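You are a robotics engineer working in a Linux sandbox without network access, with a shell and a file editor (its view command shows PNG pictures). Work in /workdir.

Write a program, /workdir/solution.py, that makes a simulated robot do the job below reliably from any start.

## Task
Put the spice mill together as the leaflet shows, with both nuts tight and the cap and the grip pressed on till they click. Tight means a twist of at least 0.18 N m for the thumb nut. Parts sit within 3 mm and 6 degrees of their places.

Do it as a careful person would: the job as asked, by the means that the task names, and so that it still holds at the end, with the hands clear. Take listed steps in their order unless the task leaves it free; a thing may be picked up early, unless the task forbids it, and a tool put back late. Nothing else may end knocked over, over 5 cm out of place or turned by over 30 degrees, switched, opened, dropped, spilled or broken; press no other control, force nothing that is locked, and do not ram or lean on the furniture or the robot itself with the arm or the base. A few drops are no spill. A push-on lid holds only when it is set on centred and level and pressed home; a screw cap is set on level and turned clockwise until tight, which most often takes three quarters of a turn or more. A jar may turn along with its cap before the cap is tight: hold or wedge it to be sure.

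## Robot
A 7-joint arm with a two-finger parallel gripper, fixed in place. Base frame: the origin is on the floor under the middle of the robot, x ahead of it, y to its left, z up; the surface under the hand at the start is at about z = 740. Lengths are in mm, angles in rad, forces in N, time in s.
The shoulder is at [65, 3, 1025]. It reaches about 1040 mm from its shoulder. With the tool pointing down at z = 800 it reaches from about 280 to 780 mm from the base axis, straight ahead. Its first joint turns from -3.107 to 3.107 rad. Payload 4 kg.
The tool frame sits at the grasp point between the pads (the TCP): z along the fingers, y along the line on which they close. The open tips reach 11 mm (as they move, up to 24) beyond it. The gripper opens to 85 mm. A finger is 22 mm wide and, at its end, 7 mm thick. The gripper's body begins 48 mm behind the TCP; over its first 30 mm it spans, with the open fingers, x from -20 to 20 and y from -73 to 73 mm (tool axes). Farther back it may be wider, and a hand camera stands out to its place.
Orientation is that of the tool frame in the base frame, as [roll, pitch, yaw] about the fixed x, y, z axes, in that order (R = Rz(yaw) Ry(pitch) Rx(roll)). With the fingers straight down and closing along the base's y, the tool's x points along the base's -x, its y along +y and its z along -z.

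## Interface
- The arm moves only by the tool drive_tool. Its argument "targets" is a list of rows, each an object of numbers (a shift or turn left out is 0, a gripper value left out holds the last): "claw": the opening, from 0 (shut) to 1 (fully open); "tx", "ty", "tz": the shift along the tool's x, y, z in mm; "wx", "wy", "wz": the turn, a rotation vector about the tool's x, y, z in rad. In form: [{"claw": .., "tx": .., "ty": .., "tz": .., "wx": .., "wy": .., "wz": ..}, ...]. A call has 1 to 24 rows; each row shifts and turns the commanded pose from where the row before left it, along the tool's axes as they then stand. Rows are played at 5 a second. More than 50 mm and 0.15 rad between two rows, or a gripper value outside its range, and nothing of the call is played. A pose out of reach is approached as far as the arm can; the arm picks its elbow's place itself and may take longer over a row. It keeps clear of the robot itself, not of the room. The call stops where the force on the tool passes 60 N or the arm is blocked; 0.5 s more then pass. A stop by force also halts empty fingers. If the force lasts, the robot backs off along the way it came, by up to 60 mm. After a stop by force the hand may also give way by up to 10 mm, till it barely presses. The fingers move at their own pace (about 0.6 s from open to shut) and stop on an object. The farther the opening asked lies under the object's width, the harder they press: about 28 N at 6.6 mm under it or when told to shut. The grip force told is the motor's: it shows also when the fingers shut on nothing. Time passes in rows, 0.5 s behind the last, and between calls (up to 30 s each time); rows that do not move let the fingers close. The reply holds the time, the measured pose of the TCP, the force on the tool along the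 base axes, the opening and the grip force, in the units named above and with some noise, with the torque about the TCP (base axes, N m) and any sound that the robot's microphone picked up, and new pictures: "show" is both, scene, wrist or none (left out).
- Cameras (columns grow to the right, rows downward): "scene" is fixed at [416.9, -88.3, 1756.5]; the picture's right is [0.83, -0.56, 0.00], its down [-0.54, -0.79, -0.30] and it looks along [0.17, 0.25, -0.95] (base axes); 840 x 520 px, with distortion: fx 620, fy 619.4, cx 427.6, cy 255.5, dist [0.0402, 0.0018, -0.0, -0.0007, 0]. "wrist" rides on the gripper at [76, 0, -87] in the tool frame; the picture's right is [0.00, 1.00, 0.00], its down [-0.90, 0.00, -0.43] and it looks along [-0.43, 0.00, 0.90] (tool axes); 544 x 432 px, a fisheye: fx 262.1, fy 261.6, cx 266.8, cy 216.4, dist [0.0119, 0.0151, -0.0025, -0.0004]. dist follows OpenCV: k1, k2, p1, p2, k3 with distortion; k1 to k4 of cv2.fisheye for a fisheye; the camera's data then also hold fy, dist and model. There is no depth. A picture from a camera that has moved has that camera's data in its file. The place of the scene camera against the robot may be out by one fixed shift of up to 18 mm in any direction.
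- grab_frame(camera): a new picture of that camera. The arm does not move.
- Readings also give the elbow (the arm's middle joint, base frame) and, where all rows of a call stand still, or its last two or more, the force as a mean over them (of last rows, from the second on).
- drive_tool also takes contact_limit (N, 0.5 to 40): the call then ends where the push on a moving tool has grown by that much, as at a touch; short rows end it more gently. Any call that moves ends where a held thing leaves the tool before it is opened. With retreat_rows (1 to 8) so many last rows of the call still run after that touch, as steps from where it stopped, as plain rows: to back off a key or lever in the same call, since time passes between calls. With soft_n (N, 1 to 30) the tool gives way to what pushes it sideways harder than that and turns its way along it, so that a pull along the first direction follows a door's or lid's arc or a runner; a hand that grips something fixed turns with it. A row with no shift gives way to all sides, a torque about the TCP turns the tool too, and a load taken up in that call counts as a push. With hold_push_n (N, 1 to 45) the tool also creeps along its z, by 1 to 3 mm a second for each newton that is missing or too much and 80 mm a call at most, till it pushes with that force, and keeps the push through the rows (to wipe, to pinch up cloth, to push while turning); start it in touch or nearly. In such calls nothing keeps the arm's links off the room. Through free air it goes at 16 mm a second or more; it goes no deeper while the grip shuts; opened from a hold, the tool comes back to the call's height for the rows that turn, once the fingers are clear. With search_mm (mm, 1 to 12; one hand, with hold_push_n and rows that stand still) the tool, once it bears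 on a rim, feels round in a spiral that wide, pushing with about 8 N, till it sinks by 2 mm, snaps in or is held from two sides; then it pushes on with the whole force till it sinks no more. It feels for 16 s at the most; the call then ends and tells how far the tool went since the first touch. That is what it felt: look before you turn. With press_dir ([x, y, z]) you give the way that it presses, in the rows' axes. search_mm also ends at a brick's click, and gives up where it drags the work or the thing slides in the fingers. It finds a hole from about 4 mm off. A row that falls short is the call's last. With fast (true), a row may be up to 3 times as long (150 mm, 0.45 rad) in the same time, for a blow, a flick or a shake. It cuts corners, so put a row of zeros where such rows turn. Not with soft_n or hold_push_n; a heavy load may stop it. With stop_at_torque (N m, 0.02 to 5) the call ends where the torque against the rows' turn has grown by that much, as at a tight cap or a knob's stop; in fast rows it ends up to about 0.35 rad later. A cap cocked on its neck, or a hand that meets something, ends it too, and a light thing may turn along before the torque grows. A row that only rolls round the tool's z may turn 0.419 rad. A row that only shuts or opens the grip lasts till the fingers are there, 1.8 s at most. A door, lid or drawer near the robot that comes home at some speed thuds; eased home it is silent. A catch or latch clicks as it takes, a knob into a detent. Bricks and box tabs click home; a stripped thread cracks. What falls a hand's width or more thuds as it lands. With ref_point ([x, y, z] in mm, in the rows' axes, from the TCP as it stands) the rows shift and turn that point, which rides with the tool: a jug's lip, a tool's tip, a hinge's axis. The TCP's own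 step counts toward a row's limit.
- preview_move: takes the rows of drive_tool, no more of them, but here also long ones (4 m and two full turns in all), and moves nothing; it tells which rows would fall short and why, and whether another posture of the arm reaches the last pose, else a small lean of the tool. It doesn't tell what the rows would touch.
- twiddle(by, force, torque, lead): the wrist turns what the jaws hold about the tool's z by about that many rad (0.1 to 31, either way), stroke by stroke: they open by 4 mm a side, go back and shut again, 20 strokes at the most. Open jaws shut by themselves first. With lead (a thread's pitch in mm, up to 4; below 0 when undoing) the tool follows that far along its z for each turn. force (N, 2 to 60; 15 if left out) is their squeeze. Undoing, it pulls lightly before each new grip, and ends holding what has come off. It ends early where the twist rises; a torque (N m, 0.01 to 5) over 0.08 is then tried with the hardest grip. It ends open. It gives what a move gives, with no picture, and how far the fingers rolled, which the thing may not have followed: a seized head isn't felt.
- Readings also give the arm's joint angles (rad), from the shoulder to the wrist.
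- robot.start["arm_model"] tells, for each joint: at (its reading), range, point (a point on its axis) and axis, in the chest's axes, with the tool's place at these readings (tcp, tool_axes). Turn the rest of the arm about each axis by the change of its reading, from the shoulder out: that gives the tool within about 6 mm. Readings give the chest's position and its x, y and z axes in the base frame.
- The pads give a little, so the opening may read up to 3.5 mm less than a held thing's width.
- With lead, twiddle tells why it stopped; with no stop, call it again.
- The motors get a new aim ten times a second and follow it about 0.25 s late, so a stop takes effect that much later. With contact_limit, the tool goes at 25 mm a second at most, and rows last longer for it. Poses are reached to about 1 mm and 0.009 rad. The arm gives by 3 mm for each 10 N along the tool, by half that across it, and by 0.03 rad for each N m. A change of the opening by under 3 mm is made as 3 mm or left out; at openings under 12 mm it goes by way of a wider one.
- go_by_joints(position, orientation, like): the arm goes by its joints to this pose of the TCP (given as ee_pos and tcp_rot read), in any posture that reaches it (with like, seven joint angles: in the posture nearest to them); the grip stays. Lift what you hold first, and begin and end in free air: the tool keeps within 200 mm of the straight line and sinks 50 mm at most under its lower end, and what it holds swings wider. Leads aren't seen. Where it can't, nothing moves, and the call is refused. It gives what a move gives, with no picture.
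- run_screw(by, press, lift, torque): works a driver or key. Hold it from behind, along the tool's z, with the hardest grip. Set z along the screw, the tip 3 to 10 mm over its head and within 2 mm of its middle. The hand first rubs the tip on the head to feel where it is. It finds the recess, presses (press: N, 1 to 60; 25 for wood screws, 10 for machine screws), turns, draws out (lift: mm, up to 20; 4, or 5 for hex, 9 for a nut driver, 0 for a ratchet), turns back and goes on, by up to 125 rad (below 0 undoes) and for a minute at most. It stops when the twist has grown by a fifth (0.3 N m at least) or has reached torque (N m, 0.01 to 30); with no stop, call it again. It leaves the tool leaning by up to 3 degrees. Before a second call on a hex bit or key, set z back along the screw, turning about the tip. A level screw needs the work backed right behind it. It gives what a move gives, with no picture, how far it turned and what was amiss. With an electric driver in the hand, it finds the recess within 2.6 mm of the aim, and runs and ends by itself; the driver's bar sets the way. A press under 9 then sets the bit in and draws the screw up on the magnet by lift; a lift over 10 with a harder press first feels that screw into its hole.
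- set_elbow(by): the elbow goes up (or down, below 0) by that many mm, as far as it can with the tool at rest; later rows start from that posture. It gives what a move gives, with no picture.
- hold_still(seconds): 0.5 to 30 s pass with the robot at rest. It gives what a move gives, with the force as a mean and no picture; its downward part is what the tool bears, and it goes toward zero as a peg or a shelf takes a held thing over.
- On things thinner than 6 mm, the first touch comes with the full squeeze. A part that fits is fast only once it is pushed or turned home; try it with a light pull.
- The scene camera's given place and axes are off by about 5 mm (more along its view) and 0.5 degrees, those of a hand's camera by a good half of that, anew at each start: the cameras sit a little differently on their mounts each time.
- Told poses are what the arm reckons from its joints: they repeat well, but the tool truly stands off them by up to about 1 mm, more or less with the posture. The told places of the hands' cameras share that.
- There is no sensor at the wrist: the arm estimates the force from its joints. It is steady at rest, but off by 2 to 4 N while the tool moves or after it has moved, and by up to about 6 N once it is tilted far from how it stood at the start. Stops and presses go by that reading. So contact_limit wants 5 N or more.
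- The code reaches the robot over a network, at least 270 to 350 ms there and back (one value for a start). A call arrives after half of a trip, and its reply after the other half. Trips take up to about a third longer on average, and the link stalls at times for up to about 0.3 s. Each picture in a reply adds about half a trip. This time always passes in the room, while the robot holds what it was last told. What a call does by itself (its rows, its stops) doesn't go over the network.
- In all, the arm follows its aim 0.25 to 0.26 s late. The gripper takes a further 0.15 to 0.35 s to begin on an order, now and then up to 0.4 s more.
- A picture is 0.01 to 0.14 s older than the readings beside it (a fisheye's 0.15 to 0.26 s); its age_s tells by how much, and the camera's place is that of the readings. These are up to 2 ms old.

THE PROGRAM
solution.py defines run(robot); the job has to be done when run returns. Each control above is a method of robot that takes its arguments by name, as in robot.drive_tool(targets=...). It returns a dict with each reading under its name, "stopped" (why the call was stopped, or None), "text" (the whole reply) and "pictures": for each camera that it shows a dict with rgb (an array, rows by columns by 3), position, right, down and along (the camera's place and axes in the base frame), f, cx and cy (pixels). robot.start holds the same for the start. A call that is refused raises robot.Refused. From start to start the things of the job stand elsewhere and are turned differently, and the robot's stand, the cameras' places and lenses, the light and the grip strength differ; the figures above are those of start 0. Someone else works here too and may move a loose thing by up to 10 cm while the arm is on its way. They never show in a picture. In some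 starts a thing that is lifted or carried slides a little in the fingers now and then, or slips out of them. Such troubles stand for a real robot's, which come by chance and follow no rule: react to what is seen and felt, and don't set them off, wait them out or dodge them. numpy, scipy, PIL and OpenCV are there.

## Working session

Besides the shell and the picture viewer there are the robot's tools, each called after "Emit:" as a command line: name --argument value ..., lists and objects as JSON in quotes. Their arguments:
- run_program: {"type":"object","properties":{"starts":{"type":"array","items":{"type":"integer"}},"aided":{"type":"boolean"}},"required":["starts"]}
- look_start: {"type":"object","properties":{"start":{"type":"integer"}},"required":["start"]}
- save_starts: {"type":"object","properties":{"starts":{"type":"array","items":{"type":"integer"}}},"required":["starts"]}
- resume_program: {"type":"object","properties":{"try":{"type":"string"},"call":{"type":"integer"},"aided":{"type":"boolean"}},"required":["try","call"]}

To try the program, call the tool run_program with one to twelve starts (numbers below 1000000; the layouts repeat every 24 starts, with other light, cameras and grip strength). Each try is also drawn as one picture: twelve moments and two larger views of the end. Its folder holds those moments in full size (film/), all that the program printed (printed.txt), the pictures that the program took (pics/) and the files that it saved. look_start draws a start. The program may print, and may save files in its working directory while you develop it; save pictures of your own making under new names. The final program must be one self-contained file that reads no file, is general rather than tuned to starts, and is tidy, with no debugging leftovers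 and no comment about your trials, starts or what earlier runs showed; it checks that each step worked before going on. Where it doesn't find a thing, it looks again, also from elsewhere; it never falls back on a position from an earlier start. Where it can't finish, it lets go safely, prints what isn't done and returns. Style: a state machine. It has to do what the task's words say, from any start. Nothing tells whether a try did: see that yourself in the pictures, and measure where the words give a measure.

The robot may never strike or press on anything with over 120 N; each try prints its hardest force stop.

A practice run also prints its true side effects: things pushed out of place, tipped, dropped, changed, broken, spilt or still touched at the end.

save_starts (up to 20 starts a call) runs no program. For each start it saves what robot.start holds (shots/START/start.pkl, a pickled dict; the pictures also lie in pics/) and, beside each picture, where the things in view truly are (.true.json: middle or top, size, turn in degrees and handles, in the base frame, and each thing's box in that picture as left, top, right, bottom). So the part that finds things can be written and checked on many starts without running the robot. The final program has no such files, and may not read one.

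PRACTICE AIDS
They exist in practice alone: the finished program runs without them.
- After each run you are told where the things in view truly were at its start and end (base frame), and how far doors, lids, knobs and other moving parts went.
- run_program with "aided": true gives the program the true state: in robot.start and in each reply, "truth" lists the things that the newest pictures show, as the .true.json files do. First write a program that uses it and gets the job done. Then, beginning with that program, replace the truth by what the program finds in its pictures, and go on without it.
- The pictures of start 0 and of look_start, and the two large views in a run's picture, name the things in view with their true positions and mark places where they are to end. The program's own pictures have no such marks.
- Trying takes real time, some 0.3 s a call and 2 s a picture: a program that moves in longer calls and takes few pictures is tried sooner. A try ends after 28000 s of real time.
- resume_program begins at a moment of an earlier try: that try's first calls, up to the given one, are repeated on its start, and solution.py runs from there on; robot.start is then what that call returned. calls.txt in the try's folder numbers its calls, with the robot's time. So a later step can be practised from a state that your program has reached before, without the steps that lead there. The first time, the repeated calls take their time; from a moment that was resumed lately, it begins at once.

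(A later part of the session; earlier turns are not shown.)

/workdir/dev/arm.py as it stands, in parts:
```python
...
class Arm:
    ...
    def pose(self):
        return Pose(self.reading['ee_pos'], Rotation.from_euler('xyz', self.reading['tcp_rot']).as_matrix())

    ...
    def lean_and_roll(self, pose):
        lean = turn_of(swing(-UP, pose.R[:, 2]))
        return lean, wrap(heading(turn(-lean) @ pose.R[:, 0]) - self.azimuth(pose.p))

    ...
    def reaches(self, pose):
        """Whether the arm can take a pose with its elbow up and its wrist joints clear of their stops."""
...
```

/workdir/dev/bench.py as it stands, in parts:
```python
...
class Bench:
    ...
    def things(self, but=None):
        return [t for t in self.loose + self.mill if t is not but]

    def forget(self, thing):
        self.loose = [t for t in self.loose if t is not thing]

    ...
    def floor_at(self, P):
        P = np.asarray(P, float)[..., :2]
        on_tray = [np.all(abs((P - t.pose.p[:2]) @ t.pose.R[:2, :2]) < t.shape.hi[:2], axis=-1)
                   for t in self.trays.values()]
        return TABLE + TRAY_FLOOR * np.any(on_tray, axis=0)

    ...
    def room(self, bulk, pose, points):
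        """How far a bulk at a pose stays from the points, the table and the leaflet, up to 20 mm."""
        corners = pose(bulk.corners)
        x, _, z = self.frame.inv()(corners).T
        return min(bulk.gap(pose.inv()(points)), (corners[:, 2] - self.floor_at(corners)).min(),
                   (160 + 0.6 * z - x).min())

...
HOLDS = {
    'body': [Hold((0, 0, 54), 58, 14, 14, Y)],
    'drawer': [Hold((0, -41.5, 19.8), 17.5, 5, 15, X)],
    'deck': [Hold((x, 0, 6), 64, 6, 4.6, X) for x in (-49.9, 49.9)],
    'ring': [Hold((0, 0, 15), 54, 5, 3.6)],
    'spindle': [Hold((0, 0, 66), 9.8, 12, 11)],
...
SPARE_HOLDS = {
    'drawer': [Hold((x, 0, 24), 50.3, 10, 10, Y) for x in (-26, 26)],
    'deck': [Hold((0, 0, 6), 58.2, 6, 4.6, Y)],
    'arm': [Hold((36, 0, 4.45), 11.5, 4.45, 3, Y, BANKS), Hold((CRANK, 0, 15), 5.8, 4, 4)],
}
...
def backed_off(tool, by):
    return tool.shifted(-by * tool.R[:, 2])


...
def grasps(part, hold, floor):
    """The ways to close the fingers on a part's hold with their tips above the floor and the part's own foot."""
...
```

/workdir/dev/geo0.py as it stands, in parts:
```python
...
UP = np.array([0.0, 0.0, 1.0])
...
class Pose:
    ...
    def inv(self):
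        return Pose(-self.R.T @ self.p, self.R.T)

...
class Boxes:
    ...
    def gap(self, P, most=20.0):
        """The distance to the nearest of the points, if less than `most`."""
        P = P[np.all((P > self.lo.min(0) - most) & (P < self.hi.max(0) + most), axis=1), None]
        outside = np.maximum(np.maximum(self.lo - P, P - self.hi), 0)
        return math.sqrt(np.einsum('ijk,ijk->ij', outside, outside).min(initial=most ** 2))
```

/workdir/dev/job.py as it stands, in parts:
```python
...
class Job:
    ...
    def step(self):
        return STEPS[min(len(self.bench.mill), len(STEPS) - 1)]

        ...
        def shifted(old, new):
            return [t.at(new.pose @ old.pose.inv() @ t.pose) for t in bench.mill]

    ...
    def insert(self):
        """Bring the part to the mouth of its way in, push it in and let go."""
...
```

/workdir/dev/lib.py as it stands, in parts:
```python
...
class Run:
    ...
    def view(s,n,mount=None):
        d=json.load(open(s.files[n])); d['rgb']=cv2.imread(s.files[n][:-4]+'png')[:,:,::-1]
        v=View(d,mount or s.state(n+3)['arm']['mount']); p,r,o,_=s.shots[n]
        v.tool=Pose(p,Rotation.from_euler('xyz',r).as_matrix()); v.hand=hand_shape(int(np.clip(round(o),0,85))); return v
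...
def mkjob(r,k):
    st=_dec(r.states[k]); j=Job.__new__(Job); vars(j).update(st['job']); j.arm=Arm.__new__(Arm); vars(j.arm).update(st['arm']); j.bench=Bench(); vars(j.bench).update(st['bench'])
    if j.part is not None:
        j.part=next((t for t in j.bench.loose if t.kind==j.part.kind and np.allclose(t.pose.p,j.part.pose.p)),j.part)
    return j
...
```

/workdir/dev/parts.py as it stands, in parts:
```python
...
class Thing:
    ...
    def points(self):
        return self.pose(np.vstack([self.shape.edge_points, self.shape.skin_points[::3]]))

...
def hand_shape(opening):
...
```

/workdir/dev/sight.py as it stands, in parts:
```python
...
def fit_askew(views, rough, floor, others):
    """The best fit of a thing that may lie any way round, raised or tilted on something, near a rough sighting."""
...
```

```bash
cd /workdir/dev; cat > why.py <<'E'
def why(j,f,holds=None):
    b,arm=j.bench,j.arm; others=b.points(but=f)
    for hold in holds or HOLDS[f.kind]+SPARE_HOLDS.get(f.kind,[]):
        rows=[]
        for g,aw in grasps(f,hold,b.floor_at(f.pose(hold.point))):
            reach=[arm.reaches(p) for p in (g.tool,backed_off(g.tool,55),g.tool.shifted(UP*20))]
            hand=hand_shape(round(hold.width+9)); back=g.tool.inv()
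            rows.append((aw,all(reach),hand.gap(back(others)),hand.gap(back(f.points)),b.room(hand,g.tool,others[:0]),hand_shape(round(hold.width)).gap(back(others)),g))
        ok=[r for r in rows if r[1] and min(r[2],r[3],r[4]*8,r[5])>0.8]
        print(hold.point,len(rows),'reach',sum(r[1] for r in rows),'others',sum(min(r[2],r[5])>0.8 for r in rows),'self',sum(r[3]>0.8 for r in rows),'floor',sum(r[4]>0.1 for r in rows),'all',len(ok),'reach+others',sum(r[1] and min(r[2],r[5])>0.8 for r in rows),'reach+self',sum(r[1] and r[3]>0.8 for r in rows),'| ups',[np.round(r[6].held.R[:,2],2).tolist() for r in sorted(ok,key=lambda r:r[0])[:4]])
E
cat > t34.py <<'E'
from lib import *
exec(open('why.py').read())
name,n='023_start213',45
r=Run(name); k=(n,'EXAMINE'); j=mkjob(r,k); b=j.bench; b.foiled=[]
part=next(t for t in b.loose if t.kind==j.step.kind); b.forget(part)
f=fit_askew([r.view(q) for q in range(n+1,n+4)],part,740,b.things()); b.loose.insert(0,f)
why(j,f); print(f.pose((0,-41.5,19.8)),np.linalg.norm((f.pose((0,-41.5,19.8))-j.arm.shoulder)[:2]),j.arm.shoulder)
for g,aw in grasps(f,HOLDS['drawer'][0],740):
    l,ro=j.arm.lean_and_roll(g.tool)
    if abs(ro)<1 and g.tool.p[2]<900: print(round(aw,2),l,j.arm.reaches(g.tool),j.arm.reaches(backed_off(g.tool,55)),round(hand_shape(26).gap(g.tool.inv()(f.points)),1),g.tool.p)
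E
python t34.py | sed -E 's/  +/ /g' | head -30
```

```text
(0, -41.5, 19.8) 100 reach 36 others 79 self 0 floor 92 all 0 reach+others 26 reach+self 0 | ups []
(-26, 0, 24) 0 reach 0 others 0 self 0 floor 0 all 0 reach+others 0 reach+self 0 | ups []
(26, 0, 24) 0 reach 0 others 0 self 0 floor 0 all 0 reach+others 0 reach+self 0 | ups []
[328.03 296.99 749.21] 400.19239081755484 [ 59.9 -0.1 1024.8]
0.0 [-0. -0. 0.] True True 0.0 [326.88 295.76 765.73]
0.3 [-0. -0. 0.] True True 0.0 [326.88 295.76 768.73]
0.6 [-0. -0. 0.] True True 0.0 [326.87 295.76 771.73]
0.08 [-0.06 0.05 0. ] True True 0.0 [327.34 296.27 766.53]
0.38 [-0.06 0.05 0. ] True True 0.0 [327.33 296.27 769.53]
0.68 [-0.06 0.05 0. ] True True 0.0 [327.33 296.27 772.53]
0.08 [ 0.06 -0.05 0. ] True True 0.0 [326.46 295.29 766.53]
0.38 [ 0.06 -0.05 0. ] True True 0.0 [326.46 295.3 769.53]
0.68 [ 0.06 -0.05 0. ] True True 0.0 [326.45 295.3 772.53]
0.15 [-0.11 0.1 0. ] True True 0.0 [327.77 296.74 767.1 ]
0.45 [-0.11 0.1 0. ] True True 0.0 [327.76 296.75 770.1 ]
0.75 [-0.11 0.1 0. ] True True 0.0 [327.76 296.75 773.1 ]
0.15 [ 0.11 -0.1 0. ] True True 0.0 [326.13 294.93 767.1 ]
0.45 [ 0.11 -0.1 0. ] True True 0.0 [326.12 294.93 770.1 ]
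0.75 [ 0.11 -0.1 0. ] True True 0.0 [326.12 294.93 773.1 ]
0.22 [-0.16 0.15 0. ] True True 0.0 [328.22 297.25 767.54]
0.52 [-0.16 0.15 0. ] True True 0.0 [328.22 297.25 770.54]
0.82 [-0.16 0.15 0. ] True True 0.0 [328.21 297.25 773.54]
0.22 [ 0.16 -0.15 0. ] True True 0.0 [325.83 294.59 767.54]
0.52 [ 0.16 -0.15 0. ] True True 0.0 [325.82 294.6 770.54]
0.82 [ 0.16 -0.15 0. ] True True 0.0 [325.82 294.6 773.54]
0.3 [-0.22 0.2 0. ] True True 0.0 [328.77 297.85 767.89]
0.6 [-0.22 0.2 0. ] True True 0.0 [328.76 297.86 770.89]
0.3 [ 0.22 -0.2 0. ] True True 0.1 [325.53 294.26 767.89]
0.6 [ 0.22 -0.2 0. ] True True 0.0 [325.52 294.26 770.89]
0.4 [-0.3 0.27 0. ] True True 0.0 [329.49 298.65 768.09]
```

```bash
cd /workdir/dev; ls -la; wc -l *.py | tail -50
```

```text
total 8584
drwxr-xr-x 2 agent agent    4096 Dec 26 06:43 .
drwxr-xr-x 7 agent agent    4096 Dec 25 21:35 ..
-rw-r--r-- 1 agent agent    9201 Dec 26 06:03 arm.py
-rw-r--r-- 1 agent agent    6486 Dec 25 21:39 base.py
-rw-r--r-- 1 agent agent   11316 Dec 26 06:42 bench.py
-rw-r--r-- 1 agent agent    2290 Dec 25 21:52 col.py
-rw-r--r-- 1 agent agent    3803 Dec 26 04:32 devtail.py
-rw-r--r-- 1 agent agent    8583 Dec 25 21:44 dims.py
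-rw-r--r-- 1 agent agent    2205 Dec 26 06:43 drop.py
-rw-r--r-- 1 agent agent     523 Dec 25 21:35 e1.py
-rw-r--r-- 1 agent agent   11459 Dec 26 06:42 e10.py
-rw-r--r-- 1 agent agent    1440 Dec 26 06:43 e11.py
-rw-r--r-- 1 agent agent    1674 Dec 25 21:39 e2.py
-rw-r--r-- 1 agent agent    1439 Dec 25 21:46 e3.py
-rw-r--r-- 1 agent agent    1249 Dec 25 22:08 e4.py
-rw-r--r-- 1 agent agent    5749 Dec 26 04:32 e5.py
-rw-r--r-- 1 agent agent    2453 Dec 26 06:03 e6.py
-rw-r--r-- 1 agent agent    3132 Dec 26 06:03 e7.py
-rw-r--r-- 1 agent agent    4282 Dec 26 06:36 e8.py
-rw-r--r-- 1 agent agent    1453 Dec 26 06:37 e9.py
-rw-r--r-- 1 agent agent     272 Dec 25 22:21 ed.py
-rw-r--r-- 1 agent agent    1616 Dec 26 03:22 exp1.py
-rw-r--r-- 1 agent agent    1710 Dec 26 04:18 exp2.py
-rw-r--r-- 1 agent agent    1044 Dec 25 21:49 fing.py
-rw-r--r-- 1 agent agent    1899 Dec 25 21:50 fing2.py
-rw-r--r-- 1 agent agent  242376 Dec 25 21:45 fit.pkl
-rw-r--r-- 1 agent agent   13583 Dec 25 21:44 geo.py
-rw-r--r-- 1 agent agent   11776 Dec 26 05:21 geo0.py
-rw-r--r-- 1 agent agent   44245 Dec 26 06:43 job.py
-rw-r--r-- 1 agent agent   42547 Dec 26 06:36 job_old.txt
-rw-r--r-- 1 agent agent    3944 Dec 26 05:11 lib.py
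-rw-r--r-- 1 agent agent 1374147 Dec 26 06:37 m1.png
-rw-r--r-- 1 agent agent 2576262 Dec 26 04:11 m2.png
-rw-r--r-- 1 agent agent 2642450 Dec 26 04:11 m3.png
-rw-r--r-- 1 agent agent     739 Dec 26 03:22 mk.py
-rwxr-xr-x 1 agent agent      38 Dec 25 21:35 mk.sh
-rw-r--r-- 1 agent agent     642 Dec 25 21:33 mont.py
-rw-r--r-- 1 agent agent    2059 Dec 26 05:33 o1.txt
-rw-r--r-- 1 agent agent    2132 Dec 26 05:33 o2.txt
-rw-r--r-- 1 agent agent     707 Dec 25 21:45 ov.py
-rw-r--r-- 1 agent agent    6324 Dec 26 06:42 parts.py
-rw-r--r-- 1 agent agent     631 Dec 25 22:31 show.py
-rw-r--r-- 1 agent agent   21754 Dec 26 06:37 sight.py
-rw-r--r-- 1 agent agent   19603 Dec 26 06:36 sight_old.py
-rw-r--r-- 1 agent agent     668 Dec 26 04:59 st1.py
-rw-r--r-- 1 agent agent     937 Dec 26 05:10 st2.py
-rw-r--r-- 1 agent agent 1429658 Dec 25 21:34 t.png
-rw-r--r-- 1 agent agent     750 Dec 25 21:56 t1.py
-rw-r--r-- 1 agent agent    1471 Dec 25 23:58 t10.py
-rw-r--r-- 1 agent agent     568 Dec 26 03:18 t11.py
-rw-r--r-- 1 agent agent     678 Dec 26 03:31 t12.py
-rw-r--r-- 1 agent agent    1533 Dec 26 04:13 t13.py
-rw-r--r-- 1 agent agent     620 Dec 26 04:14 t14.py
-rw-r--r-- 1 agent agent     967 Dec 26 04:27 t15.py
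-rw-r--r-- 1 agent agent    1107 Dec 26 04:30 t16.py
-rw-r--r-- 1 agent agent    1089 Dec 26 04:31 t17.py
-rw-r--r-- 1 agent agent     206 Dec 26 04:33 t18.py
-rw-r--r-- 1 agent agent    1385 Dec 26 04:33 t19.py
-rw-r--r-- 1 agent agent    2019 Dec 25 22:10 t2.py
-rw-r--r-- 1 agent agent     961 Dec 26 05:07 t20.py
-rw-r--r-- 1 agent agent     784 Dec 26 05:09 t21.py
-rw-r--r-- 1 agent agent     826 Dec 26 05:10 t22.py
-rw-r--r-- 1 agent agent     668 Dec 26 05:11 t23.py
-rw-r--r-- 1 agent agent    1394 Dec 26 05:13 t24.py
-rw-r--r-- 1 agent agent     792 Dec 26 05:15 t25.py
-rw-r--r-- 1 agent agent     899 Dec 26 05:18 t26.py
-rw-r--r-- 1 agent agent    1401 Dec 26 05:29 t27.py
-rw-r--r-- 1 agent agent     581 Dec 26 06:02 t28.py
-rw-r--r-- 1 agent agent     750 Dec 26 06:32 t29.py
-rw-r--r-- 1 agent agent     605 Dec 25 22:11 t3.py
-rw-r--r-- 1 agent agent     898 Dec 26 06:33 t30.py
-rw-r--r-- 1 agent agent    1142 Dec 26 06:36 t31.py
-rw-r--r-- 1 agent agent     651 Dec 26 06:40 t32.py
-rw-r--r-- 1 agent agent    1079 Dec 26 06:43 t33.py
-rw-r--r-- 1 agent agent     674 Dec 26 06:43 t34.py
-rw-r--r-- 1 agent agent     428 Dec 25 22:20 t4.py
-rw-r--r-- 1 agent agent     434 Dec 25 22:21 t5.py
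-rw-r--r-- 1 agent agent     389 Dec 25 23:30 t6.py
-rw-r--r-- 1 agent agent     782 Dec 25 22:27 t7.py
-rw-r--r-- 1 agent agent    1510 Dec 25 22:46 t8.py
-rw-r--r-- 1 agent agent     872 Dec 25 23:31 t9.py
-rwxr-xr-x 1 agent agent     505 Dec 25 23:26 tr.sh
-rw-r--r-- 1 agent agent    1032 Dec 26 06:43 why.py
-rw-r--r-- 1 agent agent     693 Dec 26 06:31 zoom.py
   335 geo.py
   300 geo0.py
   827 job.py
    63 lib.py
    13 mk.py
    12 mont.py
    11 ov.py
   130 parts.py
    10 show.py
   427 sight.py
   389 sight_old.py
    15 st1.py
    18 st2.py
    11 t1.py
    24 t10.py
    10 t11.py
    11 t12.py
    27 t13.py
    10 t14.py
    15 t15.py
    16 t16.py
    19 t17.py
     4 t18.py
    20 t19.py
    30 t2.py
    20 t20.py
     9 t21.py
    13 t22.py
    10 t23.py
    22 t24.py
    16 t25.py
    18 t26.py
    23 t27.py
    13 t28.py
    10 t29.py
    12 t3.py
    15 t30.py
    20 t31.py
    12 t32.py
    13 t33.py
    10 t34.py
     6 t4.py
     6 t5.py
     5 t6.py
    13 t7.py
    22 t8.py
    17 t9.py
    10 why.py
    11 zoom.py
  4603 total
```

```bash
cd /workdir/dev; cat bench.py
```

```text
# ---------------------------------------------------------------- the table

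TABLE = 740.0
# The heights of the mill's flat tops, on which a part that falls may stay.
LEDGES = (13.5, 70, 82, 95, 146)


class Bench:
    """What is known to stand on the table: the trays, the spindle's socket, the loose parts, and the mill from its
    body up; also where the step's part has been looked for, and grasped at, in vain."""

    def __init__(self):
        self.trays, self.sockets, self.loose, self.mill = {}, [], [], []
        self.false_leads, self.foiled = [], []

    def things(self, but=None):
        return [t for t in self.loose + self.mill if t is not but]

    def forget(self, thing):
        self.loose = [t for t in self.loose if t is not thing]

    def points(self, but=None):
        rims = [t.pose(t.shape.edge_points) for t in self.trays.values()]
        return np.vstack(rims + [t.points for t in self.things(but) + self.sockets])

    @property
    def frame(self):
        """Midway between the trays, with x pointing away from the robot."""
        a, b = (t.pose.p for t in self.trays.values())
        ahead = np.cross(a - b, UP)
        return upright([*(a + b)[:2] / 2, TABLE], heading(ahead * (ahead @ a)))

    def floor_at(self, P):
        P = np.asarray(P, float)[..., :2]
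        on_tray = [np.all(abs((P - t.pose.p[:2]) @ t.pose.R[:2, :2]) < t.shape.hi[:2], axis=-1)
                   for t in self.trays.values()]
        return TABLE + TRAY_FLOOR * np.any(on_tray, axis=0)

    def covers(self, P):
        """Whether points lie over the part of the table that is worked on, in front of the leaflet."""
        if len(self.trays) < 2:
            return (P[..., 0] > 0) & (np.linalg.norm(P[..., :2], axis=-1) > 350)
        x, y, _ = np.moveaxis(self.frame.inv()(P), -1, 0)
        return (x > -420) & (x < 150) & (abs(y) < 620)

    def grid(self, centre, radius, size):
        steps = spread(-radius, radius, size)
        P = np.array([[centre[0] + x, centre[1] + y, 0] for x in steps for y in steps if math.hypot(x, y) < radius])
        P[:, 2] = self.floor_at(P)
        return P[self.covers(P)]

    def room(self, bulk, pose, points):
        """How far a bulk at a pose stays from the points, the table and the leaflet, up to 20 mm."""
        corners = pose(bulk.corners)
        x, _, z = self.frame.inv()(corners).T
        return min(bulk.gap(pose.inv()(points)), (corners[:, 2] - self.floor_at(corners)).min(),
                   (160 + 0.6 * z - x).min())

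    def search(self, view, kind, ways, centre, radius):
        """The best of the sightings, or None."""
        fits = self.sightings(view, kind, ways, centre, radius)
        for body, rise in itertools.product(self.mill[:1], LEDGES):
            fits += self.sightings(view, kind, ways, body.pose.p, 110, rise)
        return likeliest([view], fits, self.things())

    def sightings(self, view, kind, ways, centre, radius, rise=0.0):
        """Fits in a picture of a kind of thing that rests near a centre, raised by `rise`, and is not known yet."""
        shape, others = SHAPES[kind], self.things() + self.sockets * (kind != 'spindle')
        size = 80 if np.ptp([shape.lo, shape.hi], axis=0)[:2].max() > 90 else 40
        paint = 'brown' if kind == 'body' else collections.Counter(shape.skin_paints).most_common(1)[0][0]
        probes = np.array([[x, y, shape.middle[2]] for x in spread(-0.6, 0.6, 0.05) * size
                           for y in spread(-0.6, 0.6, 0.05) * size])
        cells = self.grid(centre, radius, size) + UP * rise
        cells = [cell for cell in cells[view.shows(cells)]
                 if (1.2 * size) ** 2 * sample(view.paints[paint], view.pixels(cell + probes)).mean()
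                 > min(0.1 * shape.radius ** 2, 0.3 * size ** 2)]
        fits = []
        for R in ways:
            seeds = [t for cell in cells for t in headings(view, resting(kind, R, cell, cell[2]))]
            rough = (t for _, t in sorted((slide(view, t, 0.6 * size) for t in seeds), key=lambda s: -s[0]))
            rough = (t for t in rough if self.covers(t.middle) and share_shown(view, t, others) > 0.4)
            seeds = [resting(kind, t.pose.R, t.middle, self.floor_at(t.middle) + rise)
                     for t in itertools.islice(rough, 40)]
            fits += [t for t in spot(view, seeds, 8, others, keep=4) if not any(t.overlaps(o) for o in others)
                     and (not rise or any(t.touches(o) for o in others))]
        for thing in fits:
            thing.match *= ramp(share_shown(view, thing, others), 0.3, 0.7) * paint_match(view, thing, others)
        return [t for t in fits if all(np.linalg.norm(t.middle - p) > 12 for p in self.false_leads)]


# ---------------------------------------------------------------- grasps

# Where the pads meet a part: the point midway between them, the width there, half the height that they can
# touch, how far below the point the tips go, the direction in which they close (None: any across its axis)
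# and how far out of level that may be.
Hold = collections.namedtuple('Hold', 'point width band depth across banks', defaults=(None, (0.0,)))
X, Y = np.eye(3)[:2]
BANKS = (0.0, -0.1, 0.1, -0.2, 0.2, -0.3, 0.3)
LEANS = (0.0, *(s * a for a in (0.08, 0.15, 0.22, 0.3, 0.4, 0.55, 0.7, 0.85, 1.0) for s in (-1, 1)))
HOLDS = {
    'body': [Hold((0, 0, 54), 58, 14, 14, Y)],
    'drawer': [Hold((0, -41.5, 19.8), 17.5, 5, 15, X)],
    'deck': [Hold((x, 0, 6), 64, 6, 4.6, X) for x in (-49.9, 49.9)],
    'ring': [Hold((0, 0, 15), 54, 5, 3.6)],
    'spindle': [Hold((0, 0, 66), 9.8, 12, 11)],
    'hopper': [Hold((0, 0, 35), 57.9, 9, 13)],
    'nut': [Hold((0, 0, 9.5), 25.3, 5, 7)],
    'cover': [Hold((0, 0, 4), 58, 4, 2.6)],
    'collar': [Hold((0, 0, 4.85), 23.8, 4.85, 3.45)],
    'arm': [Hold((0, 0, 4.85), 21.8, 4.85, 3.45, Y)],
    'cap': [Hold((0, 0, 6.5), 17.9, 6.5, 4.5)],
    'grip': [Hold((0, 0, 23.6), 28, 6, 14)],
}
# Holds that are good only for moving a part to a free spot.
SPARE_HOLDS = {
    'drawer': [Hold((x, 0, 24), 50.3, 10, 10, Y) for x in (-26, 26)],
    'deck': [Hold((0, 0, 6), 58.2, 6, 4.6, Y)],
    'arm': [Hold((36, 0, 4.45), 11.5, 4.45, 3, Y, BANKS), Hold((CRANK, 0, 15), 5.8, 4, 4)],
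}
TIP_ROOM = 1.4

# A grasp: the tool's pose, the part's pose in the tool once the fingers have closed, and the hold.
Grasp = collections.namedtuple('Grasp', 'tool held hold')
Plan = collections.namedtuple('Plan', 'grasp opening goal')


def backed_off(tool, by):
    return tool.shifted(-by * tool.R[:, 2])


def alike(kind, pose):
    """The poses in which a part looks the same as in this one."""
    repeats = REPEATS.get(kind, 24)
    return [pose @ upright((0, 0, 0), 2 * math.pi * k / repeats) for k in range(repeats)]


def grasps(part, hold, floor):
    """The ways to close the fingers on a part's hold with their tips above the floor and the part's own foot."""
    point, axis, tip = part.pose(hold.point), part.pose.R[:, 2], tip_reach(hold.width)
    if hold.across is not None:
        closings = [side * part.pose.R @ hold.across for side in (-1, 1)]
    elif abs(axis[2]) > 0.8:
        closings = [part.pose.R @ level(a) for a in np.arange(24) * math.pi / 12]
    else:
        closings = [side * turn(axis * bank) @ unit(np.cross(UP, axis)) for side in (-1, 1) for bank in BANKS]
    corners = np.array([[x, y, tip] for x in (-11, 11) for y in (-hold.width / 2 - 5, hold.width / 2 + 5)])
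    band = point + np.outer(spread(-hold.band, hold.band, 0.5), axis)
    for y, lean, bank in itertools.product([y for y in closings if abs(y[2]) < 0.4], LEANS, hold.banks):
        up = unit(UP - y * y[2])
        z = turn(y * lean) @ -up
        deep = Pose(point + z * (hold.depth - tip), np.array([np.cross(y, z), y, z]).T)
        if z @ axis < -0.3:
            sunk = -hold.depth - ((deep(corners) - point) @ axis).min() - 3 * (axis[2] < 0.8)
            deep = deep.shifted(axis * max(sunk, 0))
        banked = deep.turned(deep.R[:, 0] * bank, point)
        least = max(floor + TIP_ROOM - banked(corners)[:, 2].min(), 0) / up[2]
        for shallower in np.arange(0, max(hold.depth - 2, 1), 3):
            square, tool = (pose.shifted(up * (least + shallower)) for pose in (deep, banked))
            x, _, depth = square.inv()(band).T
            if np.count_nonzero((abs(x) < 10) & (depth < tip - (2 if shallower else 0.7))) < 6:
                break
            awkwardness = abs(lean) + 1.5 * (abs(bank) + abs(y[2])) + 0.1 * shallower
            yield Grasp(tool, square.inv() @ part.pose, hold), awkwardness


def plan_move(arm, bench, part, goals, steepest, holds):
    """The handiest grasp by which a part can be set at one of the goals, with the tool leaning `steepest` at most."""
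    others = bench.points(but=part)
    everything = np.vstack([others, part.points])
    present_roll = arm.lean_and_roll(arm.aim)[1]
    goal_ups = np.array([goal.R[2] for goal in goals])

    def fits(tool):
        return all(arm.reaches(pose) for pose in (tool, backed_off(tool, 55), tool.shifted(UP * 20)))

    def foiled(tool):
        return sum(np.linalg.norm(tool.p - old.p) < 8 and abs(tool.R[:, 1] @ old.R[:, 1]) > 0.85
                   and tool.R[:, 2] @ old.R[:, 2] > 0.98 for old in bench.foiled)

    def crowding(room):
        return 0.03 * max(12 - room, 0) if room > 0.8 else math.inf

    def room_for(tool, opening, points):
        hand = hand_shape(round(opening))
        return min(hand.gap(tool.inv()(points)), bench.room(hand, tool, points[:0]) * 8)

    def goals_for(grasp):
        _, bank, down = (goal_ups @ grasp.held.R.T).T
        return [goals[k] for k in np.flatnonzero((abs(bank) < 0.06) & (-down >= math.cos(steepest)))]

    def best_goal(grasp, opening):
        options = []
        for goal in goals_for(grasp):
            tool = goal @ grasp.held.inv()
            if room_for(tool, opening, others[:0]) > 0.8 and fits(tool):
                lean, roll = arm.lean_and_roll(tool)
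                room = min(room_for(tool, o, others) for o in (grasp.hold.width, opening))
                options.append((crowding(room) + 0.12 * abs(roll) + 0.3 * np.linalg.norm(lean), goal))
        return min(options, key=lambda o: o[0], default=(math.inf, None))

    queue = []
    for hold in holds:
        for grasp, awkwardness in grasps(part, hold, bench.floor_at(part.pose(hold.point))):
            if goals_for(grasp):
                roll = arm.lean_and_roll(grasp.tool)[1]
                cost = awkwardness + 0.1 * abs(roll) + 0.02 * abs(roll - present_roll) + 0.5 * foiled(grasp.tool)
                queue.append((cost, len(queue), grasp, None))
    heapq.heapify(queue)
    while queue:
        cost, index, grasp, opening = heapq.heappop(queue)
        if opening:
            price, goal = best_goal(grasp, opening)
            if price < math.inf:
                return Plan(grasp, opening, goal)
        elif fits(grasp.tool):
            closed = room_for(grasp.tool, grasp.hold.width, others)
            price, opening = min((crowding(min(closed, room_for(grasp.tool, o, everything))) + extra, o)
                                 for o, extra in ((grasp.hold.width + 18, 0), (grasp.hold.width + 9, 0.05)))
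            if price < math.inf:
                heapq.heappush(queue, (cost + price, index, grasp, opening))
    return None
```

```bash
cd /workdir/dev; sed -n 1,430p job.py
```

```text
# ---------------------------------------------------------------- the job

# A step of the leaflet: the part, its seat on the body, the length of its straight way in, how far above the seat
# it stops until it is screwed or pressed home, the part that guides it, and the point of that part which it meets.
Step = collections.namedtuple('Step', 'name kind seat way_in proud guide mouth', defaults=(0, 'body', None))
SPINDLE_TIP = (0, 0, 112)
CAP_TOP = 182.7
STEPS = [
    Step('body', 'body', None, 0),
    Step('spice catcher', 'drawer', (0, -3, 13.8), 52),
    Step('deck', 'deck', (0, 0, 69.8), 34),
    Step('grinding ring', 'ring', (0, 0, 71.8), 10, 0, 'deck', (0, 0, 12)),
    Step('spindle', 'spindle', (0, 0, 56), 36),
    Step('hopper', 'hopper', (0, 0, 91.8), 85, 0, 'spindle', SPINDLE_TIP),
    Step('first thumb nut', 'nut', (-STUD, 0, 95.7), 8, 6),
    Step('second thumb nut', 'nut', (STUD, 0, 95.7), 8, 6),
    Step('hopper cover', 'cover', (0, 0, 135.8), 41, 0, 'spindle', SPINDLE_TIP),
    Step('red collar', 'collar', (0, 0, 145.8), 31, 0, 'spindle', SPINDLE_TIP),
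    Step('crank arm', 'arm', (0, 0, 155.8), 21, 0, 'spindle', SPINDLE_TIP),
    Step('spindle cap', 'cap', (0, 0, 165.7), 11, 3, 'spindle', SPINDLE_TIP),
    Step('crank grip', 'grip', (CRANK, 0, 165.7), 13, 6, 'arm', (CRANK, 0, 19)),
]
SEARCH_ORDER = ['body', 'deck', 'hopper', 'drawer', 'ring', 'cover', 'arm', 'spindle', 'grip', 'nut', 'collar', 'cap']
STEEPEST = {'body': 0.0, 'nut': 0.0, 'cap': 0.31, 'grip': 0.31, 'spindle': 0.9}
# How a part is pushed in: the force, how far past its seat the tool aims, and how short of the seat is near enough.
PUSHES = {'drawer': (7, 0, 1.5), 'nut': (7, 3, 6), 'cap': (9, 3.5, 2), 'grip': (7, 0, 2)}
# A nut that is held wider than this is held on the crests of its knurl, and would roll off them.
KNURL_CRESTS, KNURL_PITCH = 24.8, math.pi / 6
# How far beside the stud a nut is set, try by try, until it takes the thread.
NUDGES = [(0, 0, 0), (0, -0.8, 0), (0, 0.8, 0), (-0.8, 0, 0), (0.8, 0, 0)]
TIGHT, TIGHTEN_TO = 0.18, 0.3
SURE = 0.38
MOST_SETBACKS, MOST_PICKS = 12, 16


class State(enum.Enum):
    ORIENT = enum.auto()
    SURVEY = enum.auto()
    CALIBRATE = enum.auto()
    LOCATE = enum.auto()
    EXAMINE = enum.auto()
    PICK = enum.auto()
    SET_DOWN = enum.auto()
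    AIM = enum.auto()
    INSERT = enum.auto()
    THREAD = enum.auto()
    SCREW = enum.auto()
    PRESS = enum.auto()
    PINCH = enum.auto()
    CHECK = enum.auto()
    RECOVER = enum.auto()
    GIVE_UP = enum.auto()
    FINISH = enum.auto()
    DONE = enum.auto()


FASTENING = {'cap': State.PRESS, 'grip': State.PINCH}


class Job:
    """The state machine. Each state is the method of the same name, which returns the next state."""

    def __init__(self, robot):
        self.robot, self.arm, self.bench = robot, Arm(robot), Bench()
        self.state, self.failed, self.calibrated = State.ORIENT, None, False
        self.setbacks, self.picks, self.misses = (collections.Counter() for _ in range(3))
        self.last_seen, self.origin = None, None
        self.part, self.plan, self.held, self.staging = None, None, None, False
        self.place, self.seat, self.views, self.square = None, None, [], 0.0
        self.tight = False

    def run(self):
        while self.state is not State.DONE:
            trace(self)
            try:
                self.state = getattr(self, self.state.name.lower())()
            except (Setback, self.robot.Refused, ValueError) as setback:
                print(f'{self.step.name}: {setback}')
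                trace('SETBACK', setback, __import__('traceback').format_exc() if isinstance(setback, ValueError) else '')
                self.setbacks[self.step] += 1
                self.failed = self.state
                self.state = State.RECOVER if self.setbacks[self.step] <= MOST_SETBACKS else State.GIVE_UP

    # ------------------------------------------------------------ what is known

    @property
    def step(self):
        return STEPS[min(len(self.bench.mill), len(STEPS) - 1)]

    @property
    def body(self):
        return self.bench.mill[0].pose

    @property
    def way(self):
        """The direction in which the step's part goes in."""
        return self.body.R[:, 1] if self.step.kind == 'drawer' else -UP

    @property
    def lift(self):
        """How high the step's part is raised off the table; the spindle stands in a socket."""
        return 38 if self.step.kind == 'spindle' else 28

    @property
    def clicked(self):
        """Whether the step's part has snapped on; the cap pops when it comes off again."""
        heard = self.arm.heard
        return heard['snap'] > (0 if self.step.kind == 'grip' else heard['pop'])

    @property
    def fast(self):
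        """Whether the step's part has been fastened, if it needs to be."""
        return {'nut': self.tight, 'cap': self.clicked, 'grip': self.clicked}.get(self.step.kind, True)

    def missing(self):
        wanted = collections.Counter(step.kind for step in STEPS)
        wanted.subtract(t.kind for t in self.bench.things())
        return [kind for kind in SEARCH_ORDER for _ in range(wanted[kind])]

    def load(self, tool=None):
        return Thing(self.step.kind, (tool or self.arm.pose) @ self.held)

    def holding(self):
        return self.held is not None and self.arm.reading['opening'] > self.plan.grasp.hold.width - 5

    def insist_on_load(self):
        if not self.holding():
            raise Setback('it has slipped out of the fingers')

    # ------------------------------------------------------------ moving about

    def travel(self, goal, **options):
        """Go to a pose over whatever stands in between; a load is kept as low as it can be."""
        arm, bench = self.arm, self.bench
        points = bench.points()
        bulks = [(hand_shape(85 if self.held is None else arm.opening), Pose())]
        if self.held is not None:
            shape = SHAPES[self.step.kind]
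            bulks.append((Boxes(shape.lo, shape.hi), self.held))

        def raised(pose, z):
            return arm.drawn_in(pose.shifted(UP * (z - pose.p[2])))

        def clear_height(pose, lowest):
            return next((z for z in lowest + np.arange(0, 300, 12)
                         if all(bench.room(bulk, raised(pose, z) @ place, points) > 11 for bulk, place in bulks)),
                        lowest + 300)

        line = [arm.aim] + arm.path([arm.aim, raised(goal, arm.aim.p[2])], 22)
        ends = arm.aim.p[2], goal.p[2]
        z = np.array([clear_height(pose, max(ends) if self.held is None else min(ends)) for pose in line])
        z[0], z[-1] = max(z[0], ends[0]), max(z[-1], ends[1])
        z = np.max([z, np.r_[z[1:], z[-1]], np.r_[z[0], z[:-1]]], axis=0)
        z = np.minimum(np.maximum.accumulate(z), np.maximum.accumulate(z[::-1])[::-1])
        if self.held is None:
            line, z = [line[0], line[-1]], [z.max()] * 2
        corners = [arm.aim] + [raised(pose, height) for pose, height in zip(line, z)] + [goal]
        arm.run([arm.drawn_in(pose) for pose in arm.path(corners, 45 if self.held is None else 25)], **options)

    def look_from(self, pose, opening=None):
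        self.travel(pose, opening=opening, still=2, show='wrist')
        return self.arm.view()

    def vantage(self, target, distances, towards, roll=0.0):
        """A picture of a target from the first of the given distances and leans that is in reach and has room."""
        arm, points = self.arm, self.bench.points()
        poses = [arm.viewpoint(target, distance, np.cross(toward, UP), roll)
                 for distance in distances for toward in towards]
        clear = (p for p in poses if arm.reaches(p) and self.bench.room(hand_shape(85), p, points) > 19)
        pose = next(clear, None)
        return pose and self.look_from(pose, 85 if self.held is None else None)

    def overview(self, place):
        """A picture from well above a place on the table."""
        arm = self.arm
        out = level(arm.azimuth(place))
        target = np.array([*place[:2], TABLE]) - 70 * out
        return (self.vantage(target, (285, 320, 360), [lean * out for lean in (0.44, 0.2, 0.0, 0.6)])
                or self.look_from(arm.drawn_in(arm.viewpoint(target, 380, np.zeros(3), 0.0)), 85))

    def release(self):
        """Let go of the part and draw the hand back for a picture."""
        arm = self.arm
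        self.part, self.held = self.load(), None
        self.bench.loose.insert(0, self.part)
        self.last_seen = self.part.middle
        arm.grip(self.plan.opening)
        arm.go(backed_off(arm.aim, 45), step=15, still=2, show='wrist')

    def depth_in_mill(self, part):
        """How far a part has to be drawn back along its way in to be clear of the mill."""
        if self.place is None:
            return 0.0
        off = part.pose.p - (self.body @ self.place).p
        return max(off @ self.way + self.step.way_in + 8, 0.0) * (np.linalg.norm(np.cross(off, self.way)) < 15)

    def withdraw(self):
        arm, depth = self.arm, self.depth_in_mill(self.load())
        if depth:
            arm.follow(arm.path([arm.aim, arm.aim.shifted(-self.way * depth)], 5))

    def draw_back(self):
        """Take the hand, and the part if it still holds it, out of where it has stopped."""
        arm = self.arm
        arm.follow([], still=2)
        if self.holding():
            self.withdraw()
        else:
            if self.held is not None:
                self.last_seen, self.held = arm.pose.p, None
            if self.plan and arm.opening < self.plan.opening:
                arm.grip(self.plan.opening)
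            arm.follow(arm.path([arm.aim, arm.drawn_in(backed_off(arm.aim, 40))], 10), still=1)
        if arm.twisted:
            arm.rise(TABLE + 290)
            arm.straighten(arm.azimuth(arm.aim.p))

    def put_back(self):
        """Change the plan to laying the part down as it is held, on a free spot or else where it came from."""
        arm, bench, load = self.arm, self.bench, self.load()
        goals = [resting(load.kind, turn(UP * (arm.azimuth(p) - arm.azimuth(load.middle))) @ load.pose.R, p, p[2]).pose
                 for p in self.staging_spots(load) if load.kind != 'spindle']
        free = (goal for goal in goals if arm.reaches(goal @ self.held.inv())
                and hand_shape(round(self.plan.opening)).gap((self.held @ goal.inv())(bench.points())) > 10)
        self.plan, self.staging = self.plan._replace(goal=next(free, self.origin)), True
        return State.SET_DOWN

    # ------------------------------------------------------------ states

    def orient(self):
        """Find the trays with either camera and take an elbow-up posture between them."""
        arm, bench = self.arm, self.bench
        views = [View(self.robot.start['pictures']['scene']), arm.view()]
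        for aside in (0.0, -0.9, 0.9, 0.0):
            for kind, view in itertools.product(('teal tray', 'blue tray'), views):
                found = Bench().search(view, kind, rests(kind), arm.shoulder, 880)
                if found and found.match > (bench.trays[kind].match if kind in bench.trays else 0.2):
                    bench.trays[kind] = found
            trace('trays', [(t.pose.p, t.match) for t in bench.trays.values()])
            if len(bench.trays) == 2:
                arm.straighten(arm.azimuth(bench.frame.p))
                return State.SURVEY
            arm.straighten(aside)
            views = [View(self.robot.grab_frame(camera='scene')['pictures']['scene']),
                     self.look_from(arm.posed(arm.aim.p + 150 * level(aside), np.cross(0.4 * level(aside), UP), 0.0))]
        raise Setback('the trays are not in sight')

    def survey(self):
        """Look over the table until every part that is still loose has been seen."""
        bench = self.bench
        teal, blue = bench.trays['teal tray'], bench.trays['blue tray']
        further = list(bench.frame([[x, y, 0] for x in (-250, -20) for y in (-480, -240, 0, 240, 480)]))
        if self.calibrated:
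            further.sort(key=lambda p: np.linalg.norm(p - self.last_seen))
            rounds = [[p] for p in [self.last_seen] + further]
        else:
            further.sort(key=lambda p: np.linalg.norm(p - blue.pose.p))
            rounds = [[teal.pose.p, bench.frame.p, blue.pose.p]] + [[p] for p in further[1:]]
        leads = []
        for number, spots in enumerate(rounds):
            views = [self.overview(p) for p in spots]
            self.views += views * (not self.calibrated)
            if len(views) > 1:
                for old, view in ((teal, views[0]), (blue, views[2])):
                    bench.trays[old.kind] = bench.search(view, old.kind, rests(old.kind), old.middle, 80) or old
            for kind in self.missing():
                ways = rests(kind) if self.calibrated else rests(kind)[:2 if kind == 'grip' else 1]
                fits = [bench.search(view, kind, ways, view.place.p, 280) for view in views]
                best = max(filter(None, fits), key=lambda t: t.match, default=None)
                trace('search', kind, best and (best.middle, best.match, best.pose.tilt))
                if best and best.match > SURE:
                    bench.loose.append(best)
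                elif best and best.match > 0.2 and kind == self.step.kind and self.calibrated:
                    leads.append(best)
            wanted = [kind for kind in self.missing() if kind == self.step.kind or number < 3]
            if not wanted:
                return State.LOCATE if self.calibrated else State.CALIBRATE
        if not leads:
            raise Setback('it is nowhere in sight')
        bench.loose.append(max(leads, key=lambda t: t.match))
        return State.EXAMINE

    def calibrate(self):
        """Look at the body from all sides, to tell its front from its back and to place the camera on its mount."""
        arm, bench = self.arm, self.bench
        body = next(t for t in bench.loose if t.kind == 'body')
        others, target = bench.things(but=body), body.pose((0, 0, 55))
        out = level(arm.azimuth(target))
        side = np.cross(UP, out)
        inward = body.pose.R[:, 1] * math.copysign(1, body.pose.R[:, 1] @ out)
        round_trip = [(-2.2, -0.3 * out), (-1.2, 0.3 * side), (0.0, 0.45 * out), (1.2, -0.3 * side), (2.2, 0.15 * out),
                      (np.clip(wrap(heading(-inward) - heading(out)), -2.1, 2.1), 0.25 * inward)]
        views = [self.vantage(target, (195, 220, 250), [toward + extra * out for extra in (0, 0.15, 0.3, 0.5)], roll)
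                 for roll, toward in sorted(round_trip, key=lambda stop: stop[0])]
        views = [view for view in views if view]
        arm.mount, found = fit_mount(views, body.at(upright([*body.pose.p[:2], TABLE], body.pose.yaw)), others)
        if not faces_right_way(views, found):
            arm.mount, found = fit_mount(views, found.at(found.pose.turned(UP * math.pi)), others)
        trace('mount', len(views), arm.mount.p, turn_of(arm.mount.R) * 1000, found.pose.p, math.degrees(found.pose.yaw), found.match)
        if found.match < SURE:
            bench.loose = others
            raise Setback('it is not where it was seen')
        for view in self.views:
            view.place = view.told @ arm.mount

        def view_of(thing):
            return min(self.views, key=lambda view: np.linalg.norm(view.place.p - thing.middle))

        def refit(thing):
            thing = resting(thing.kind, thing.pose.R, thing.middle, bench.floor_at(thing.middle))
            better = spot(view_of(thing), [thing], 8, keep=1)[0]
            return better if better.match > 0.25 else thing

        bench.trays = {kind: fit_outline(view_of(t), t.at(upright([*t.pose.p[:2], TABLE], t.pose.yaw)))
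                       for kind, t in bench.trays.items()}
        bench.loose = [found] + [refit(t) for t in others]
        bench.sockets = [Thing('socket', Pose(t.pose.p)) for t in bench.loose if t.kind == 'spindle']
        trace('bench', [(t.kind, t.middle, round(t.match, 2)) for t in [*bench.trays.values(), *bench.loose]])
        self.calibrated, self.views = True, []
        return State.LOCATE

    def workplaces(self, body):
        """Free places for the body within easy reach, its front towards the robot; the best first."""
        arm, bench = self.arm, self.bench
        footprint = Boxes([(-95, -55, 0), (-60, -135, 0)], [(95, 55, 200), (60, -55, 200)])
        rims = np.vstack([t.pose(t.shape.edge_points) for t in bench.trays.values()])
        parts = np.vstack([t.points for t in bench.things(but=body)])
        places = []
        for x, y, askew in itertools.product(range(-280, -60, 15), range(-120, 121, 15), (0, -0.3, 0.3)):
            p = bench.frame((x, y, 0))
            radius = np.linalg.norm((p - arm.shoulder)[:2])
            places.append((abs(radius - 500) + 0.3 * abs(y) + 150 * abs(askew),
                           upright(p, arm.azimuth(p) - math.pi / 2 + askew)))
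        free = ([pose] for _, pose in sorted(places, key=lambda place: place[0])
                if footprint.gap(pose.inv()(rims)) > 15 and footprint.gap(pose.inv()(parts), 40) > 35)
        return itertools.islice(free, 40)

    def staging_spots(self, part):
        """A few free spots near a part where it can be put down and taken up again."""
        bench = self.bench
        points = bench.points(but=part)[:, :2]
        spots = []
        for p in sorted(bench.grid(part.middle, 450, 25), key=lambda p: np.linalg.norm(p - part.middle)):
            x, y, _ = bench.frame.inv()(p)
            if (420 < np.linalg.norm((p - self.arm.shoulder)[:2]) < 620 and x > -310 and abs(y) < 400
                    and all(np.linalg.norm(p - q) > 90 for q in spots)
                    and np.linalg.norm(points - p[:2], axis=1).min() > part.shape.radius + 35):
                spots.append(p)
        return spots[:4]

    def staging_poses(self, part):
        """For each free spot the poses in which a part can stand there; then those in which it can lie more handily."""
        kind, standing, lying = part.kind, [], []
        for p in self.staging_spots(part):
            yaws = part.pose.yaw + np.arange(24) * math.pi / 12
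            standing.append([resting(kind, turn(UP * yaw), p, p[2]).pose for yaw in yaws])
            R = part.pose.R if part.pose.tilt < 2.4 else turn([0, math.pi / 2, 0])
            turns = [turn(UP * (self.arm.azimuth(p) + a - heading(R[:, 2]))) @ R for a in (-2.0, 2.0)]
            drop = 6 * (part.pose.tilt > 2.4)
            lying.append([pose for R in turns for pose in alike(kind, resting(kind, R, p, p[2] + drop).pose)])
        return standing * (kind != 'spindle') + lying * (part.pose.tilt > 0.6)

    def choose_plan(self, part):
        """Plan to take a part straight to its seat, else to stand it up nearer, else to lay it down more handily."""
        kind = part.kind
        yaws = (self.square, self.square - math.copysign(math.pi / 2, self.square)) if kind == 'arm' else (0,)
        for yaw in yaws * (kind != 'body'):
            seats = alike(kind, self.body @ upright(self.step.seat, yaw))
            plan = plan_move(self.arm, self.bench, part, seats, STEEPEST.get(kind, 0.6) + 0.02, HOLDS[kind])
            if plan:
                return plan, False
        for goals in self.workplaces(part) if kind == 'body' else self.staging_poses(part):
            holds = HOLDS[kind] + SPARE_HOLDS.get(kind, [])
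            plan = plan_move(self.arm, self.bench, part, goals, 0.6 if kind == 'body' else 0.75, holds)
            if plan:
                return plan, True
        raise Setback('there is no way to take it')

    def locate(self):
        """Find the step's part exactly, from just above where the fingers will take it."""
        bench = self.bench
        part = next((t for t in bench.loose if t.kind == self.step.kind), None)
        if part is None:
            return State.SURVEY
        if part.kind == 'arm':
            self.read_square()
        if self.setbacks[self.step]:
            return State.EXAMINE
        self.last_seen = part.middle
        for _ in range(3):
            self.plan, self.staging = self.choose_plan(part)
            view = self.look_from(backed_off(self.plan.grasp.tool, 55), 85)
            bench.forget(part)
            found = spot(view, [part] + headings(view, part, 0.3), 12, bench.things())[0]
            if 0.6 < found.pose.tilt < 2.5:
                found = fit([view], found, (20, 20, 0.8, 0.1, 0.1, 0.5), bench.things())
            elif part.kind == 'spindle':
                found.pose = upright(found.pose.p, bench.trays['teal tray'].pose.yaw)
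            trace('close', found.middle, found.middle - part.middle, math.degrees(found.pose.yaw), math.degrees(found.pose.tilt), found.match)
            if found.match < 0.45:
                raise Setback('it is not clearly where it was')
            bench.loose.insert(0, found)
            if np.linalg.norm(found.middle - part.middle) < 6:
                self.part = found
                return State.PICK
            part = found
        raise Setback('it does not stay in one place')

    def examine(self):
        """Look from three sides at a part that has fallen or been moved, and may lie askew on something."""
        bench = self.bench
        part = next(t for t in bench.loose if t.kind == self.step.kind)
        out, near = level(self.arm.azimuth(part.middle)), 150 + 0.5 * part.shape.radius
        views = [self.vantage(part.middle, (near, near + 30, near + 70), [a * out for a in leans], roll)
                 for roll, leans in ((-1.5, (0, 0.25, 0.5, 0.8)), (0, (0, 0.2, 0.7, 0.9)), (1.5, (0, 0.25, 0.5, 0.8)))]
        views = [view for view in views if view] or [self.overview(part.middle)]
        bench.forget(part)
        others = bench.things()
        found = fit_askew(views, part, TABLE, others)
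        trace('examined', len(views), found.middle, found.middle - part.middle, math.degrees(found.pose.yaw), math.degrees(found.pose.tilt), found.match)
        if (found.match * ramp(np.mean([paint_match(view, found, others) for view in views]), 0, 0.5) < SURE
                or any(found.overlaps(t) for t in others if t.kind == found.kind)):
            bench.false_leads.append(part.middle)
            raise Setback('it is not where it seemed to be')
        if self.seat and self.is_home(found):
            return self.accept(found)
        self.part, self.last_seen = found, found.middle
        bench.loose.insert(0, found)
```

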